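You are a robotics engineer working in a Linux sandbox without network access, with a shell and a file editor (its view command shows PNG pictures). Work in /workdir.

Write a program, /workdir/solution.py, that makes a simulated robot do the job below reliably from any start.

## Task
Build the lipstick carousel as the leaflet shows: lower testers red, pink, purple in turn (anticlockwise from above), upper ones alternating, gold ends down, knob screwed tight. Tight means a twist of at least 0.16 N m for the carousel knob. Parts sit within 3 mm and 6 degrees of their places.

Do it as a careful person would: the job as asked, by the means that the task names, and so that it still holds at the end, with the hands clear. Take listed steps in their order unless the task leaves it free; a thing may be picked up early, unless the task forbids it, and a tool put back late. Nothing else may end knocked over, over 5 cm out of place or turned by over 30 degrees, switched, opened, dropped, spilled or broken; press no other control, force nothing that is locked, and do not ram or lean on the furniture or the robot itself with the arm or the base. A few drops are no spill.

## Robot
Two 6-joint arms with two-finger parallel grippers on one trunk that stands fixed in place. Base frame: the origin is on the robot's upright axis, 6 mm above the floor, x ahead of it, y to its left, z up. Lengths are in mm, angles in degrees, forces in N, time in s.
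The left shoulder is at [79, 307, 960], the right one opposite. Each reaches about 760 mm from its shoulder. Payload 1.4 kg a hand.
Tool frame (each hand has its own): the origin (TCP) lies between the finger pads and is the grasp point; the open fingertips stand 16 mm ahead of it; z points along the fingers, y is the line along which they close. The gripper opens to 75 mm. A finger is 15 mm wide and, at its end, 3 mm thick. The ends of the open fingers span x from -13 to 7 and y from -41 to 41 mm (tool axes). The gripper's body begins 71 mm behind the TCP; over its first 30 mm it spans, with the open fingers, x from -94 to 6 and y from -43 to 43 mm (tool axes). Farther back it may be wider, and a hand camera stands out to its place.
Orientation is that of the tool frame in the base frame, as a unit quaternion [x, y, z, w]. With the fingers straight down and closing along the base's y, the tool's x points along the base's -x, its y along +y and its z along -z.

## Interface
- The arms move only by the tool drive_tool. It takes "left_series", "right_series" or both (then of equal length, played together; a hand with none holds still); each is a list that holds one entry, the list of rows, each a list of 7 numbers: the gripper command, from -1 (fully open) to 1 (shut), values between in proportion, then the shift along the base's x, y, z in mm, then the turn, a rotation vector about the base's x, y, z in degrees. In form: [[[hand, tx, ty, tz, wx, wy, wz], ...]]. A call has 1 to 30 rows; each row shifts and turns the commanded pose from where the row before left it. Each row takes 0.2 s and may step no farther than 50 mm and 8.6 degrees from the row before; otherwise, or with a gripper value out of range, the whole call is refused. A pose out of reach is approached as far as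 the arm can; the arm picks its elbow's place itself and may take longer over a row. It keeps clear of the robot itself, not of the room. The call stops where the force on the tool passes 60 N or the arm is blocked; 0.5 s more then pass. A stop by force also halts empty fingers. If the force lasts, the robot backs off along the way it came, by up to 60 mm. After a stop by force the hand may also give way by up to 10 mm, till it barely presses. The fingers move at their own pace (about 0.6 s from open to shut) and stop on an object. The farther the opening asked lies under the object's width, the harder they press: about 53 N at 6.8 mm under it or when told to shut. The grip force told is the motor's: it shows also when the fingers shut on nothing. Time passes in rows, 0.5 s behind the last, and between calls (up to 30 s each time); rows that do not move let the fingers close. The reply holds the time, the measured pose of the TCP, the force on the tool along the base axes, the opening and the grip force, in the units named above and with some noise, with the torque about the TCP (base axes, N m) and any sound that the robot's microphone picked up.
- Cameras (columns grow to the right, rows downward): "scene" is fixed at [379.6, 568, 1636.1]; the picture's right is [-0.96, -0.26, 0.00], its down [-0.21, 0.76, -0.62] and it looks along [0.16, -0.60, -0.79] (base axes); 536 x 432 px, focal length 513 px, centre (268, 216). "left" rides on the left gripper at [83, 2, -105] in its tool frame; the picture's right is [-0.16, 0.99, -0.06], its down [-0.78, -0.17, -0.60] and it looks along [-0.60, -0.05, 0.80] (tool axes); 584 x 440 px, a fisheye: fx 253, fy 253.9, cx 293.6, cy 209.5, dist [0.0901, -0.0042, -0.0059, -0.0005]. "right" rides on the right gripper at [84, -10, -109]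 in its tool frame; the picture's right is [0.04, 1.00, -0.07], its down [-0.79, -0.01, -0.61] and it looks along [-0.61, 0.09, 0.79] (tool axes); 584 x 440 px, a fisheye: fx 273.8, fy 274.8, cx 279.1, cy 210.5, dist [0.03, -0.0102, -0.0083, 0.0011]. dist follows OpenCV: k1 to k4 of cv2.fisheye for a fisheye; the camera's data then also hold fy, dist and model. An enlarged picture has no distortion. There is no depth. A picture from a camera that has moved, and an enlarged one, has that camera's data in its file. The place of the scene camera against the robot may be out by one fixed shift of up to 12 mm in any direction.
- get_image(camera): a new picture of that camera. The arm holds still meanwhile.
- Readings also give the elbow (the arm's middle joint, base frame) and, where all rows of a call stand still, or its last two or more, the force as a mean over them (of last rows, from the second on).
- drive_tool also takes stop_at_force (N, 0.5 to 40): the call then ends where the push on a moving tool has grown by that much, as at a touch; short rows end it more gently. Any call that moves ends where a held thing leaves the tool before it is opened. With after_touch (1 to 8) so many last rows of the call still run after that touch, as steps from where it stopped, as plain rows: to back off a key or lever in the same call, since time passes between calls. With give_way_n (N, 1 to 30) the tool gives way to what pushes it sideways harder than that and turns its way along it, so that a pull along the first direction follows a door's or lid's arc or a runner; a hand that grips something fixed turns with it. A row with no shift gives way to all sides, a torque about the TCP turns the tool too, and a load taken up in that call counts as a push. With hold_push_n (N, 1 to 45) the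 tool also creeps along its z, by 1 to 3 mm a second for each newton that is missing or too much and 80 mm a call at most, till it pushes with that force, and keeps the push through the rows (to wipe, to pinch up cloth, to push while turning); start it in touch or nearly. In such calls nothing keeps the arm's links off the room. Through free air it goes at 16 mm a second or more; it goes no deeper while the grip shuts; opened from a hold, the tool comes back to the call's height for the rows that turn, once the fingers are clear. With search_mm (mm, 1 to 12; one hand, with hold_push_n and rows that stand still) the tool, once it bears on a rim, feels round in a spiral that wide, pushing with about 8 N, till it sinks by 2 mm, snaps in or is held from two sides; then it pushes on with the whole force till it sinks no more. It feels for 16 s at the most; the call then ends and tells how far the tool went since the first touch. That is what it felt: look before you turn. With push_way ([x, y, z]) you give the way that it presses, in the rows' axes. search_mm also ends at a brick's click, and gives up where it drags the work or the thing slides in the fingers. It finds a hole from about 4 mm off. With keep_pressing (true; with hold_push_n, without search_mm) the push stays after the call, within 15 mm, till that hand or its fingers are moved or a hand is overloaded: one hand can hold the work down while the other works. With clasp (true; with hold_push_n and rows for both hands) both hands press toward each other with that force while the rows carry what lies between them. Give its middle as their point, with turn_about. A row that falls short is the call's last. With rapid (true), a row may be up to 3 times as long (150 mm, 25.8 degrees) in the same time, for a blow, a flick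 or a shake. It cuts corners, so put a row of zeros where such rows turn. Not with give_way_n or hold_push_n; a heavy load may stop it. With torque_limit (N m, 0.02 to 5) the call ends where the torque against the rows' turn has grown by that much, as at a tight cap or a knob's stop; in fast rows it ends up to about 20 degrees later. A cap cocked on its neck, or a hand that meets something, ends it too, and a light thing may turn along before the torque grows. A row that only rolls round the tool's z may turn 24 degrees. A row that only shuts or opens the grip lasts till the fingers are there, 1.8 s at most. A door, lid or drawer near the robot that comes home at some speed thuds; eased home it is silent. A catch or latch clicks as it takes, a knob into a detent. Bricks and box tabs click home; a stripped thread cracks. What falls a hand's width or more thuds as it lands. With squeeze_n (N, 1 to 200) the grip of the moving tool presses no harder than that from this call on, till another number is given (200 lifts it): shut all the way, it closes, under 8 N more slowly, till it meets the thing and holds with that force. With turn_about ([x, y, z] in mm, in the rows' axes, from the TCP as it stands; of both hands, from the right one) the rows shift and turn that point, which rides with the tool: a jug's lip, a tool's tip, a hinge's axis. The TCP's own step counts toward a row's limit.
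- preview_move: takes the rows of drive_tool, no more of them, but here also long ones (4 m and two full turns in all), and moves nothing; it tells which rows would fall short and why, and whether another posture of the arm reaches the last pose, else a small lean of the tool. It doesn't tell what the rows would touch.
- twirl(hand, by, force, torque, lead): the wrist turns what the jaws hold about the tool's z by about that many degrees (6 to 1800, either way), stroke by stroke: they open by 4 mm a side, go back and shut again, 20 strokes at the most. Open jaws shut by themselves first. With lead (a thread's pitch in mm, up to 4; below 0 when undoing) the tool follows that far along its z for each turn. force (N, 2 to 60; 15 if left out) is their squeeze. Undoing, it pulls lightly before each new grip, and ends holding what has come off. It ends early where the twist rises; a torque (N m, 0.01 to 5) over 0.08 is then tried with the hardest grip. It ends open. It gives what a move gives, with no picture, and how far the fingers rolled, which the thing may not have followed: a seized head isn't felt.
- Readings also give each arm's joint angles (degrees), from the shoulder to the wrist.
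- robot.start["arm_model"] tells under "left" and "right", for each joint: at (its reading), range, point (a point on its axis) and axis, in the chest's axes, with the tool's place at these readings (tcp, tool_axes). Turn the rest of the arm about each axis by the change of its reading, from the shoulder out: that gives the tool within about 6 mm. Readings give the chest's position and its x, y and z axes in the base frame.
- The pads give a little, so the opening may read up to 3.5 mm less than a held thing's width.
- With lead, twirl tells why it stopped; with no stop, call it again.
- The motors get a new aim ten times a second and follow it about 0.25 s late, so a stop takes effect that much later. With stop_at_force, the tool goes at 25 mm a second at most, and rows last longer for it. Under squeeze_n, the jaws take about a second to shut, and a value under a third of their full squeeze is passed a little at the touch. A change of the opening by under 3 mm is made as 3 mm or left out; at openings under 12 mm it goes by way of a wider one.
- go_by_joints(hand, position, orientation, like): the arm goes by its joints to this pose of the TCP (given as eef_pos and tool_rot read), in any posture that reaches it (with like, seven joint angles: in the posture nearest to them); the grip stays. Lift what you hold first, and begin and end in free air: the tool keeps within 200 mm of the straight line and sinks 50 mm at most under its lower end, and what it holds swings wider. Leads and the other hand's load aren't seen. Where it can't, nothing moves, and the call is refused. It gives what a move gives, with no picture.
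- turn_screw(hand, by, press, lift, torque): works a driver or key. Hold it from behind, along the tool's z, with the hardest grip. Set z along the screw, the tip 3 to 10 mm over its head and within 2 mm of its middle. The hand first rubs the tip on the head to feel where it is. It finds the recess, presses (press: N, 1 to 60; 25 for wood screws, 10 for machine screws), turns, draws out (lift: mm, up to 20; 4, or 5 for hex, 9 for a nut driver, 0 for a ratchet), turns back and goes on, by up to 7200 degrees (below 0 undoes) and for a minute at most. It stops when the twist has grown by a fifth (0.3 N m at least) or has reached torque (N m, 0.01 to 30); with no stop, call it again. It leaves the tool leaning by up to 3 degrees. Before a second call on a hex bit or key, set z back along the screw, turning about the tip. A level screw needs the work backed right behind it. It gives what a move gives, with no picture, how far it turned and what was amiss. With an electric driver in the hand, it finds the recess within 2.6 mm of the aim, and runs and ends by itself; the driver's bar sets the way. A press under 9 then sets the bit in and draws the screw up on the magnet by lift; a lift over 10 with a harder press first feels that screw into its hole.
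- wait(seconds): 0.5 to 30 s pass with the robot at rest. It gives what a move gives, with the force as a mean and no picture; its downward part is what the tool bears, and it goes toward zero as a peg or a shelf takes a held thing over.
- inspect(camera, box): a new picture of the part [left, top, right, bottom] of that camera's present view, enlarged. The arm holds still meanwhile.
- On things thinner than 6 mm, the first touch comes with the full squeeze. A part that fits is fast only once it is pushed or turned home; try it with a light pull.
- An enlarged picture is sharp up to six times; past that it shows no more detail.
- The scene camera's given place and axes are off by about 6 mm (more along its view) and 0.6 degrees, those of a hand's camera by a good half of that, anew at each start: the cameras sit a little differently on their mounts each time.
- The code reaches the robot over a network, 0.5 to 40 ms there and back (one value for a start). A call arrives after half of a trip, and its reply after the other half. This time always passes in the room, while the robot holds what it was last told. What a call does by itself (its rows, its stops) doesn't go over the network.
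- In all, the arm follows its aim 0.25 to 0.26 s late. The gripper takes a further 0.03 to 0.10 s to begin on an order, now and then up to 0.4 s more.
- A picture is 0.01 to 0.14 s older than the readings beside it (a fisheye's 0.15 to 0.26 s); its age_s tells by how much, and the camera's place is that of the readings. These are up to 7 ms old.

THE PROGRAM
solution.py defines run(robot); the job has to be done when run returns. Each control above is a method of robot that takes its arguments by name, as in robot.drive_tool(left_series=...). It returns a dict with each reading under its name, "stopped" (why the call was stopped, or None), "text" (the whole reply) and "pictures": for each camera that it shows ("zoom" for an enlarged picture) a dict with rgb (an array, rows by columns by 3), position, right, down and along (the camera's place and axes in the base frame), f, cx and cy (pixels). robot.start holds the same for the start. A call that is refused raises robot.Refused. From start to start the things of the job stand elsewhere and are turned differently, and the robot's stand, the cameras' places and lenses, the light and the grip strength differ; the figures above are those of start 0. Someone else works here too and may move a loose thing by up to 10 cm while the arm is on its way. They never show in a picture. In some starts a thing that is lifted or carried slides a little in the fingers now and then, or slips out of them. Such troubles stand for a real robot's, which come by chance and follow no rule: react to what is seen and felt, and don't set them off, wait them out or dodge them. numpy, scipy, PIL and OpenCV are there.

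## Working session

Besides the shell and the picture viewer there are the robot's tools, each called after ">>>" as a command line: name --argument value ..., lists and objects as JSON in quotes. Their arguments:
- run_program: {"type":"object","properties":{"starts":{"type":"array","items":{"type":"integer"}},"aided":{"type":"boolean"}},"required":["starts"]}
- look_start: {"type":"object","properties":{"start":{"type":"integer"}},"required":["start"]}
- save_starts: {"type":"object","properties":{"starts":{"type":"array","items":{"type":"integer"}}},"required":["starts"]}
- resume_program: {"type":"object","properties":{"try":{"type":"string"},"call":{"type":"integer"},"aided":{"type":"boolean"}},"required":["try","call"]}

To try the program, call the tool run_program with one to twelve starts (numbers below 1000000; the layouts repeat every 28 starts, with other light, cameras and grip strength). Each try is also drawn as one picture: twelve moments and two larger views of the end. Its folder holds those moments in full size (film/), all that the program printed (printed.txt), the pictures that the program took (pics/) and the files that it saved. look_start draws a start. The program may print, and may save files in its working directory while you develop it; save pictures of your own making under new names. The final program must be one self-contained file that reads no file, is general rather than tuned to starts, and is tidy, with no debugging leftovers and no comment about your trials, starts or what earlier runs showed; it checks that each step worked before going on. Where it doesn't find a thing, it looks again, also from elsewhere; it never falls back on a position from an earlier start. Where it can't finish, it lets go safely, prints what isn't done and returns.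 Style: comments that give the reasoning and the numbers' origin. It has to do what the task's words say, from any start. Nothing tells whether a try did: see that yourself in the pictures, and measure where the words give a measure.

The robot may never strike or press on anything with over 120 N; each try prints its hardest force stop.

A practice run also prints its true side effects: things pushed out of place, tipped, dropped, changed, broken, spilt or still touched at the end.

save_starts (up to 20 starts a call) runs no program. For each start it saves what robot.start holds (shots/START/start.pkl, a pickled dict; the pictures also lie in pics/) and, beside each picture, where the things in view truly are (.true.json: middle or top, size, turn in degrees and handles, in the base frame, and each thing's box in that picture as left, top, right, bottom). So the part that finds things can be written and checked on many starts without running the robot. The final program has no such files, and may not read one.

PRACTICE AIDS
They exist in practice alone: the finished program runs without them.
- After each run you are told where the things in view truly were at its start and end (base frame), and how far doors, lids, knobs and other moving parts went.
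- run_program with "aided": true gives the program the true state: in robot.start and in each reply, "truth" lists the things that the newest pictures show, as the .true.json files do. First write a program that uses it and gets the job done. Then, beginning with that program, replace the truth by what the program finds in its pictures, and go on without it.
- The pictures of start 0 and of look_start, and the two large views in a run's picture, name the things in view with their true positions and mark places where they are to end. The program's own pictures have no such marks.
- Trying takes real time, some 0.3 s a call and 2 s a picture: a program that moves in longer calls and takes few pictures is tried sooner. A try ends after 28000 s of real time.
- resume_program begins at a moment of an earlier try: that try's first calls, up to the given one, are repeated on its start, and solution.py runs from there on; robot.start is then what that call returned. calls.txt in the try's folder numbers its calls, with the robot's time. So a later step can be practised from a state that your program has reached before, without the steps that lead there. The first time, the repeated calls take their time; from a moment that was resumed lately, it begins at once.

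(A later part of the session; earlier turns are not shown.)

>>> run_program --starts '[135,136,137,138,139,140,141,142]'

```text
start 135: the program ran to its end; ended at 1283 s after 932 calls; force stops 0; side effects: none; picture: runs/038_start135/film.png
truly, at the start (base frame, mm): carousel foot middle [522.0, -6.0, 852.0], turned -87.0 degrees; thrust ring middle [688.0, 27.0, 742.0], turned -66.0 degrees; thrust ring middle [589.0, 319.0, 742.0], turned -102.0 degrees; large carousel plate middle [458.0, 211.0, 757.0], turned -78.0 degrees; spacer tube middle [542.0, 330.0, 764.0], turned -119.0 degrees; small carousel plate middle [670.0, 220.0, 757.0], turned -100.0 degrees; sign drum middle [691.0, -41.0, 762.0], turned -89.0 degrees; red lipstick tester middle [505.0, -263.0, 779.0], turned -140.0 degrees; pink lipstick tester middle [535.0, -205.0, 779.0], turned -148.0 degrees; purple lipstick tester middle [459.0, -139.0, 779.0], turned 57.0 degrees; red lipstick tester middle [504.0, -122.0, 779.0], turned 25.0 degrees; pink lipstick tester middle [474.0, -180.0, 779.0], turned 46.0 degrees; purple lipstick tester middle [566.0, -288.0, 779.0], turned 63.0 degrees; orange lipstick tester middle [519.0, -163.0, 779.0], turned 121.0 degrees; brown lipstick tester middle [489.0, -222.0, 779.0], turned 36.0 degrees; orange lipstick tester middle [520.0, -305.0, 779.0], turned 93.0 degrees
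truly, at the end (base frame, mm): carousel foot middle [521.0, -6.0, 852.0], turned -87.0 degrees; large carousel plate middle [522.0, -6.0, 785.0], turned 130.0 degrees; spacer tube middle [522.0, -6.0, 830.0], turned -155.0 degrees; small carousel plate middle [522.0, -6.0, 885.0], turned 170.0 degrees; sign drum middle [522.0, -6.0, 928.0], turned -118.0 degrees; red lipstick tester middle [488.0, 36.0, 807.0], turned 122.0 degrees; pink lipstick tester middle [468.0, -16.0, 807.0], turned -110.0 degrees; purple lipstick tester middle [542.0, 45.0, 807.0], turned -61.0 degrees; red lipstick tester middle [557.0, -49.0, 807.0], turned 112.0 degrees; pink lipstick tester middle [576.0, 2.0, 807.0], turned -151.0 degrees; purple lipstick tester middle [503.0, -57.0, 807.0], turned -175.0 degrees; orange lipstick tester middle [486.0, -32.0, 907.0], turned 137.0 degrees; brown lipstick tester middle [497.0, 31.0, 907.0], turned 1.0 degrees; orange lipstick tester middle [559.0, 19.0, 907.0], turned 1.0 degrees; brown lipstick tester middle [547.0, -42.0, 907.0], turned -109.0 degrees; carousel knob middle [534.0, -111.0, 753.0], turned -138.0 degrees
Trouble: the left arm stopped: stopped in row 5 (left hand): the held thing left the tool; the commanded pose is now the measured one.
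Trouble: the right arm stopped: stopped in row 7 (right hand): the held thing left the tool; the commanded pose is now the measured one.
Trouble: the knob is out of reach.
Trouble: the knob is out of reach.
Trouble: the knob is out of reach.
Trouble: the knob is out of reach.
Trouble: the knob is out of reach.
Trouble: the knob is out of reach.
Trouble: the knob is out of reach.
Not finished, for the knob is out of reach. Still to do: knob, tightening the knob.

start 136: the program ran to its end; ended at 1472 s after 1048 calls; force stops 0; side effects: none; picture: runs/038_start136/film.png
truly, at the start (base frame, mm): carousel foot middle [516.0, 75.0, 844.0], turned -70.0 degrees; thrust ring middle [697.0, 129.0, 737.0], turned -102.0 degrees; thrust ring middle [638.0, 388.0, 737.0], turned -60.0 degrees; large carousel plate middle [467.0, 236.0, 751.0], turned -84.0 degrees; spacer tube middle [683.0, -68.0, 758.0], turned -70.0 degrees; small carousel plate middle [609.0, 266.0, 751.0], turned -93.0 degrees; sign drum middle [530.0, 416.0, 756.0], turned -137.0 degrees; red lipstick tester middle [463.0, -269.0, 772.0], turned 155.0 degrees; pink lipstick tester middle [522.0, -246.0, 772.0], turned 67.0 degrees; purple lipstick tester middle [509.0, -149.0, 772.0], turned -96.0 degrees; red lipstick tester middle [553.0, -165.0, 772.0], turned 108.0 degrees; pink lipstick tester middle [494.0, -189.0, 772.0], turned 34.0 degrees; purple lipstick tester middle [492.0, -326.0, 772.0], turned 44.0 degrees; orange lipstick tester middle [538.0, -205.0, 772.0], turned -164.0 degrees; brown lipstick tester middle [478.0, -229.0, 772.0], turned 93.0 degrees; orange lipstick tester middle [448.0, -309.0, 772.0], turned 178.0 degrees
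truly, at the end (base frame, mm): carousel foot middle [516.0, 75.0, 844.0], turned -70.0 degrees; thrust ring middle [516.0, 74.0, 852.0], turned -113.0 degrees; large carousel plate middle [516.0, 74.0, 778.0], turned 127.0 degrees; spacer tube middle [515.0, 75.0, 822.0], turned -52.0 degrees; small carousel plate middle [516.0, 75.0, 875.0], turned 159.0 degrees; sign drum middle [515.0, 74.0, 917.0], turned 100.0 degrees; red lipstick tester middle [485.0, 117.0, 800.0], turned 61.0 degrees; pink lipstick tester middle [464.0, 68.0, 800.0], turned 103.0 degrees; purple lipstick tester middle [495.0, 26.0, 800.0], turned -19.0 degrees; red lipstick tester middle [548.0, 32.0, 800.0], turned -138.0 degrees; pink lipstick tester middle [570.0, 80.0, 800.0], turned -132.0 degrees; purple lipstick tester middle [538.0, 123.0, 800.0], turned -42.0 degrees; orange lipstick tester middle [477.0, 58.0, 897.0], turned -135.0 degrees; brown lipstick tester middle [500.0, 114.0, 897.0], turned 34.0 degrees; orange lipstick tester middle [556.0, 92.0, 897.0], turned 56.0 degrees; brown lipstick tester middle [533.0, 35.0, 897.0], turned 165.0 degrees
Trouble: the left arm stopped: stopped in row 7 (left hand): the held thing left the tool; the commanded pose is now the measured one.
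Trouble: the left arm stopped: stopped in row 7 (left hand): the held thing left the tool; the commanded pose is now the measured one.
Trouble: no good grip on the drum was found.
The carousel is built; the knob sits 2.1 mm over the drum and holds 0.23 N m.

start 137: the program ran to its end; ended at 1024 s after 798 calls; force stops 0; side effects: none; picture: runs/038_start137/film.png
truly, at the start (base frame, mm): carousel foot middle [534.0, -76.0, 849.0], turned -102.0 degrees; thrust ring middle [663.0, 62.0, 748.0], turned -101.0 degrees; thrust ring middle [602.0, 351.0, 748.0], turned -134.0 degrees; large carousel plate middle [484.0, 158.0, 761.0], turned -108.0 degrees; spacer tube middle [487.0, 278.0, 768.0], turned -71.0 degrees; small carousel plate middle [639.0, 170.0, 761.0], turned -104.0 degrees; sign drum middle [646.0, -99.0, 766.0], turned -88.0 degrees; red lipstick tester middle [419.0, -349.0, 781.0], turned 86.0 degrees; pink lipstick tester middle [471.0, -318.0, 781.0], turned -157.0 degrees; purple lipstick tester middle [444.0, -229.0, 781.0], turned 5.0 degrees; red lipstick tester middle [488.0, -238.0, 781.0], turned 152.0 degrees; pink lipstick tester middle [436.0, -269.0, 781.0], turned -70.0 degrees; purple lipstick tester middle [455.0, -398.0, 781.0], turned -151.0 degrees; orange lipstick tester middle [479.0, -278.0, 781.0], turned 13.0 degrees; brown lipstick tester middle [427.0, -309.0, 781.0], turned 117.0 degrees; orange lipstick tester middle [411.0, -389.0, 781.0], turned -43.0 degrees
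truly, at the end (base frame, mm): carousel foot middle [540.0, -81.0, 849.0], turned -108.0 degrees; thrust ring middle [540.0, -81.0, 857.0], turned -122.0 degrees; thrust ring middle [540.0, -81.0, 765.0], turned -180.0 degrees; large carousel plate middle [540.0, -81.0, 787.0], turned 102.0 degrees; spacer tube middle [539.0, -81.0, 829.0], turned -113.0 degrees; small carousel plate middle [539.0, -81.0, 879.0], turned 100.0 degrees; sign drum middle [540.0, -81.0, 919.0], turned -143.0 degrees; red lipstick tester middle [530.0, -32.0, 808.0], turned -14.0 degrees; pink lipstick tester middle [492.0, -66.0, 808.0], turned -139.0 degrees; purple lipstick tester middle [578.0, -48.0, 807.0], turned -116.0 degrees; red lipstick tester middle [550.0, -131.0, 807.0], turned -118.0 degrees; pink lipstick tester middle [588.0, -98.0, 807.0], turned 112.0 degrees; purple lipstick tester middle [501.0, -115.0, 808.0], turned -41.0 degrees; orange lipstick tester middle [505.0, -58.0, 900.0], turned 34.0 degrees; brown lipstick tester middle [563.0, -48.0, 900.0], turned 18.0 degrees; orange lipstick tester middle [573.0, -105.0, 900.0], turned 155.0 degrees
The carousel is built; the knob sits 2.0 mm over the drum and holds 0.26 N m.

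start 138: the program ran to its end; ended at 1225 s after 878 calls; force stops 0; side effects: none; picture: runs/038_start138/film.png
truly, at the start (base frame, mm): carousel foot middle [560.0, 28.0, 836.0], turned -91.0 degrees; thrust ring middle [714.0, 84.0, 737.0], turned -110.0 degrees; thrust ring middle [588.0, 390.0, 737.0], turned -44.0 degrees; large carousel plate middle [622.0, 295.0, 749.0], turned -90.0 degrees; spacer tube middle [459.0, 377.0, 756.0], turned -74.0 degrees; small carousel plate middle [472.0, 207.0, 749.0], turned -105.0 degrees; sign drum middle [734.0, 8.0, 754.0], turned -122.0 degrees; red lipstick tester middle [490.0, -243.0, 770.0], turned 131.0 degrees; pink lipstick tester middle [544.0, -216.0, 770.0], turned -2.0 degrees; purple lipstick tester middle [524.0, -127.0, 770.0], turned 151.0 degrees; red lipstick tester middle [566.0, -139.0, 770.0], turned -89.0 degrees; pink lipstick tester middle [512.0, -165.0, 770.0], turned -162.0 degrees; purple lipstick tester middle [521.0, -293.0, 770.0], turned -51.0 degrees; orange lipstick tester middle [555.0, -178.0, 770.0], turned -62.0 degrees; brown lipstick tester middle [501.0, -204.0, 770.0], turned 178.0 degrees; orange lipstick tester middle [479.0, -281.0, 770.0], turned -104.0 degrees
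truly, at the end (base frame, mm): carousel foot middle [560.0, 27.0, 836.0], turned -91.0 degrees; thrust ring middle [561.0, 28.0, 845.0], turned -110.0 degrees; thrust ring middle [560.0, 27.0, 754.0], turned -63.0 degrees; large carousel plate middle [561.0, 28.0, 775.0], turned 106.0 degrees; spacer tube middle [561.0, 28.0, 816.0], turned -110.0 degrees; small carousel plate middle [560.0, 27.0, 866.0], turned 147.0 degrees; sign drum middle [561.0, 27.0, 905.0], turned -112.0 degrees; red lipstick tester middle [548.0, 76.0, 795.0], turned 27.0 degrees; pink lipstick tester middle [513.0, 40.0, 795.0], turned 17.0 degrees; purple lipstick tester middle [527.0, -8.0, 795.0], turned 163.0 degrees; red lipstick tester middle [574.0, -20.0, 795.0], turned 25.0 degrees; pink lipstick tester middle [609.0, 15.0, 795.0], turned 23.0 degrees; purple lipstick tester middle [596.0, 63.0, 795.0], turned -156.0 degrees; orange lipstick tester middle [521.0, 18.0, 886.0], turned -42.0 degrees; brown lipstick tester middle [553.0, 66.0, 886.0], turned 113.0 degrees; orange lipstick tester middle [601.0, 35.0, 886.0], turned 136.0 degrees
The carousel is built; the knob sits 2.0 mm over the drum and holds 0.19 N m.

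start 139: the program ran to its end; ended at 1332 s after 1003 calls; force stops 0; side effects: none; picture: runs/038_start139/film.png
truly, at the start (base frame, mm): carousel foot middle [555.0, -19.0, 832.0], turned -91.0 degrees; thrust ring middle [676.0, -6.0, 735.0], turned -76.0 degrees; thrust ring middle [654.0, 320.0, 735.0], turned -110.0 degrees; large carousel plate middle [643.0, 217.0, 748.0], turned -75.0 degrees; spacer tube middle [461.0, 275.0, 754.0], turned -120.0 degrees; small carousel plate middle [450.0, 196.0, 748.0], turned -105.0 degrees; sign drum middle [633.0, -133.0, 752.0], turned -134.0 degrees; red lipstick tester middle [456.0, -227.0, 767.0], turned -151.0 degrees; pink lipstick tester middle [505.0, -196.0, 767.0], turned 151.0 degrees; purple lipstick tester middle [477.0, -112.0, 767.0], turned 79.0 degrees; red lipstick tester middle [519.0, -120.0, 767.0], turned 142.0 degrees; pink lipstick tester middle [470.0, -150.0, 767.0], turned 3.0 degrees; purple lipstick tester middle [491.0, -273.0, 767.0], turned 82.0 degrees; orange lipstick tester middle [512.0, -158.0, 767.0], turned -107.0 degrees; brown lipstick tester middle [463.0, -189.0, 767.0], turned -51.0 degrees; orange lipstick tester middle [449.0, -265.0, 767.0], turned -47.0 degrees
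truly, at the end (base frame, mm): carousel foot middle [555.0, -19.0, 832.0], turned -92.0 degrees; thrust ring middle [556.0, -19.0, 840.0], turned -57.0 degrees; large carousel plate middle [556.0, -19.0, 773.0], turned -129.0 degrees; spacer tube middle [556.0, -19.0, 813.0], turned -129.0 degrees; small carousel plate middle [556.0, -19.0, 861.0], turned 147.0 degrees; sign drum middle [556.0, -19.0, 899.0], turned -104.0 degrees; red lipstick tester middle [509.0, -11.0, 792.0], turned 177.0 degrees; pink lipstick tester middle [526.0, -56.0, 792.0], turned 165.0 degrees; purple lipstick tester middle [573.0, -64.0, 792.0], turned 163.0 degrees; red lipstick tester middle [604.0, -27.0, 792.0], turned -47.0 degrees; pink lipstick tester middle [587.0, 18.0, 792.0], turned -94.0 degrees; purple lipstick tester middle [539.0, 26.0, 792.0], turned 40.0 degrees; orange lipstick tester middle [518.0, -28.0, 880.0], turned -93.0 degrees; brown lipstick tester middle [548.0, 19.0, 880.0], turned -134.0 degrees; orange lipstick tester middle [594.0, -11.0, 880.0], turned -179.0 degrees; brown lipstick tester middle [564.0, -57.0, 880.0], turned -155.0 degrees
Trouble: the left arm stopped: stopped in row 8 (left hand): the held thing left the tool; the commanded pose is now the measured one.
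The carousel is built; the knob sits 1.9 mm over the drum and holds 0.24 N m.

start 140: the program ran to its end; ended at 1241 s after 921 calls; force stops 0; side effects: none; picture: runs/038_start140/film.png
truly, at the start (base frame, mm): carousel foot middle [533.0, -36.0, 845.0], turned -87.0 degrees; thrust ring middle [674.0, -44.0, 739.0], turned -90.0 degrees; thrust ring middle [703.0, 241.0, 739.0], turned -109.0 degrees; large carousel plate middle [478.0, 149.0, 753.0], turned -77.0 degrees; spacer tube middle [457.0, 265.0, 760.0], turned -95.0 degrees; small carousel plate middle [627.0, 168.0, 753.0], turned -82.0 degrees; sign drum middle [635.0, -180.0, 758.0], turned -122.0 degrees; red lipstick tester middle [410.0, -289.0, 774.0], turned 86.0 degrees; pink lipstick tester middle [466.0, -258.0, 774.0], turned -71.0 degrees; purple lipstick tester middle [441.0, -164.0, 774.0], turned 49.0 degrees; red lipstick tester middle [487.0, -175.0, 774.0], turned -133.0 degrees; pink lipstick tester middle [431.0, -205.0, 774.0], turned -39.0 degrees; purple lipstick tester middle [445.0, -342.0, 774.0], turned -148.0 degrees; orange lipstick tester middle [476.0, -217.0, 774.0], turned -49.0 degrees; brown lipstick tester middle [420.0, -247.0, 774.0], turned 110.0 degrees; orange lipstick tester middle [399.0, -330.0, 774.0], turned 44.0 degrees
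truly, at the end (base frame, mm): carousel foot middle [544.0, -43.0, 845.0], turned -87.0 degrees; thrust ring middle [544.0, -44.0, 854.0], turned -92.0 degrees; large carousel plate middle [543.0, -43.0, 780.0], turned -136.0 degrees; spacer tube middle [544.0, -44.0, 824.0], turned -114.0 degrees; small carousel plate middle [544.0, -44.0, 877.0], turned 112.0 degrees; sign drum middle [544.0, -44.0, 919.0], turned -107.0 degrees; red lipstick tester middle [492.0, -29.0, 802.0], turned 56.0 degrees; pink lipstick tester middle [505.0, -80.0, 802.0], turned -38.0 degrees; purple lipstick tester middle [556.0, -95.0, 802.0], turned 144.0 degrees; pink lipstick tester middle [582.0, -6.0, 802.0], turned -146.0 degrees; purple lipstick tester middle [530.0, 8.0, 802.0], turned 119.0 degrees; orange lipstick tester middle [505.0, -28.0, 898.0], turned -29.0 degrees; brown lipstick tester middle [561.0, -5.0, 898.0], turned -15.0 degrees; orange lipstick tester middle [583.0, -61.0, 898.0], turned -146.0 degrees; brown lipstick tester middle [527.0, -84.0, 898.0], turned -122.0 degrees; carousel knob middle [544.0, -43.0, 955.0], turned 174.0 degrees
Trouble: the fingers could not be brought round the ring.
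The carousel is built; the knob sits 2.0 mm over the drum and holds 0.30 N m.

start 141: the program ran to its end; ended at 974 s after 536 calls; force stops 0; side effects: none; picture: runs/038_start141/film.png
truly, at the start (base frame, mm): carousel foot middle [523.0, 62.0, 860.0], turned -107.0 degrees; thrust ring middle [721.0, 48.0, 754.0], turned -93.0 degrees; thrust ring middle [529.0, 408.0, 754.0], turned -77.0 degrees; large carousel plate middle [601.0, 278.0, 768.0], turned -86.0 degrees; spacer tube middle [490.0, 386.0, 775.0], turned -63.0 degrees; small carousel plate middle [414.0, 221.0, 768.0], turned -90.0 degrees; sign drum middle [607.0, -80.0, 773.0], turned -83.0 degrees; red lipstick tester middle [511.0, -261.0, 789.0], turned 73.0 degrees; pink lipstick tester middle [520.0, -198.0, 789.0], turned -168.0 degrees; purple lipstick tester middle [430.0, -161.0, 789.0], turned -174.0 degrees; red lipstick tester middle [466.0, -132.0, 789.0], turned -132.0 degrees; pink lipstick tester middle [457.0, -195.0, 789.0], turned -146.0 degrees; purple lipstick tester middle [574.0, -265.0, 789.0], turned 109.0 degrees; orange lipstick tester middle [493.0, -165.0, 789.0], turned 58.0 degrees; brown lipstick tester middle [484.0, -228.0, 789.0], turned -40.0 degrees; orange lipstick tester middle [538.0, -294.0, 789.0], turned 70.0 degrees
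truly, at the end (base frame, mm): carousel foot middle [523.0, 62.0, 860.0], turned -107.0 degrees; thrust ring middle [529.0, 408.0, 754.0], turned -77.0 degrees; large carousel plate middle [523.0, 62.0, 795.0], turned -107.0 degrees; spacer tube middle [490.0, 386.0, 775.0], turned -63.0 degrees; small carousel plate middle [414.0, 221.0, 768.0], turned -90.0 degrees; sign drum middle [607.0, -80.0, 773.0], turned -83.0 degrees; red lipstick tester middle [511.0, -261.0, 789.0], turned 73.0 degrees; pink lipstick tester middle [520.0, -198.0, 789.0], turned -168.0 degrees; purple lipstick tester middle [430.0, -162.0, 789.0], turned -174.0 degrees; red lipstick tester middle [148.0, -153.0, 55.0], turned -172.0 degrees; pink lipstick tester middle [457.0, -195.0, 789.0], turned -146.0 degrees; purple lipstick tester middle [574.0, -265.0, 789.0], turned 109.0 degrees; orange lipstick tester middle [493.0, -165.0, 789.0], turned 58.0 degrees; brown lipstick tester middle [484.0, -228.0, 789.0], turned -40.0 degrees; orange lipstick tester middle [538.0, -294.0, 789.0], turned 70.0 degrees; brown lipstick tester middle [547.0, -231.0, 789.0], turned -74.0 degrees
Trouble: the right arm stopped: stopped in row 7 (right hand): the held thing left the tool; the commanded pose is now the measured one.
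Trouble: the red tester is not seen where it should be.
Trouble: the red tester is not seen where it should be.
Trouble: the red tester is not seen where it should be.
Trouble: the red tester is not seen where it should be.
Trouble: the red tester is not seen where it should be.
Trouble: the red tester is not seen where it should be.
Trouble: the red tester is not seen where it should be.
Not finished, for the red tester is not seen where it should be. Still to do: small plate, drum, red tester, pink tester, purple tester, orange tester, brown tester, red tester, pink tester, purple tester, orange tester, brown tester, spacer, knob, ring, tightening the knob.

start 142: the program ran to its end; ended at 1063 s after 818 calls; force stops 0; side effects: none; picture: runs/038_start142/film.png
truly, at the start (base frame, mm): carousel foot middle [503.0, 19.0, 848.0], turned -93.0 degrees; thrust ring middle [667.0, 116.0, 751.0], turned -97.0 degrees; thrust ring middle [613.0, 353.0, 751.0], turned -111.0 degrees; large carousel plate middle [468.0, 250.0, 764.0], turned -94.0 degrees; spacer tube middle [528.0, 338.0, 770.0], turned -60.0 degrees; small carousel plate middle [620.0, 257.0, 764.0], turned -70.0 degrees; sign drum middle [636.0, -178.0, 768.0], turned -78.0 degrees; red lipstick tester middle [446.0, -219.0, 783.0], turned -154.0 degrees; pink lipstick tester middle [493.0, -186.0, 783.0], turned 86.0 degrees; purple lipstick tester middle [461.0, -103.0, 783.0], turned 140.0 degrees; red lipstick tester middle [504.0, -108.0, 783.0], turned -50.0 degrees; pink lipstick tester middle [456.0, -141.0, 783.0], turned -81.0 degrees; purple lipstick tester middle [483.0, -263.0, 783.0], turned 169.0 degrees; orange lipstick tester middle [499.0,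 -147.0, 783.0], turned 123.0 degrees; brown lipstick tester middle [451.0, -180.0, 783.0], turned 27.0 degrees; orange lipstick tester middle [440.0, -257.0, 783.0], turned 31.0 degrees
truly, at the end (base frame, mm): carousel foot middle [503.0, 18.0, 848.0], turned -97.0 degrees; thrust ring middle [502.0, 18.0, 856.0], turned -87.0 degrees; thrust ring middle [503.0, 18.0, 768.0], turned -137.0 degrees; large carousel plate middle [503.0, 17.0, 789.0], turned 109.0 degrees; spacer tube middle [502.0, 18.0, 828.0], turned -87.0 degrees; small carousel plate middle [502.0, 18.0, 877.0], turned 116.0 degrees; sign drum middle [502.0, 18.0, 915.0], turned -64.0 degrees; red lipstick tester middle [488.0, 63.0, 808.0], turned 101.0 degrees; pink lipstick tester middle [456.0, 27.0, 808.0], turned 99.0 degrees; purple lipstick tester middle [471.0, -19.0, 808.0], turned 144.0 degrees; red lipstick tester middle [518.0, -29.0, 808.0], turned 10.0 degrees; pink lipstick tester middle [550.0, 7.0, 808.0], turned 96.0 degrees; purple lipstick tester middle [536.0, 53.0, 808.0], turned 75.0 degrees; orange lipstick tester middle [466.0, 30.0, 896.0], turned 138.0 degrees; brown lipstick tester middle [515.0, 54.0, 896.0], turned -97.0 degrees; orange lipstick tester middle [539.0, 5.0, 896.0], turned -164.0 degrees
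The carousel is built; the knob sits 2.0 mm over the drum and holds 0.37 N m.
```

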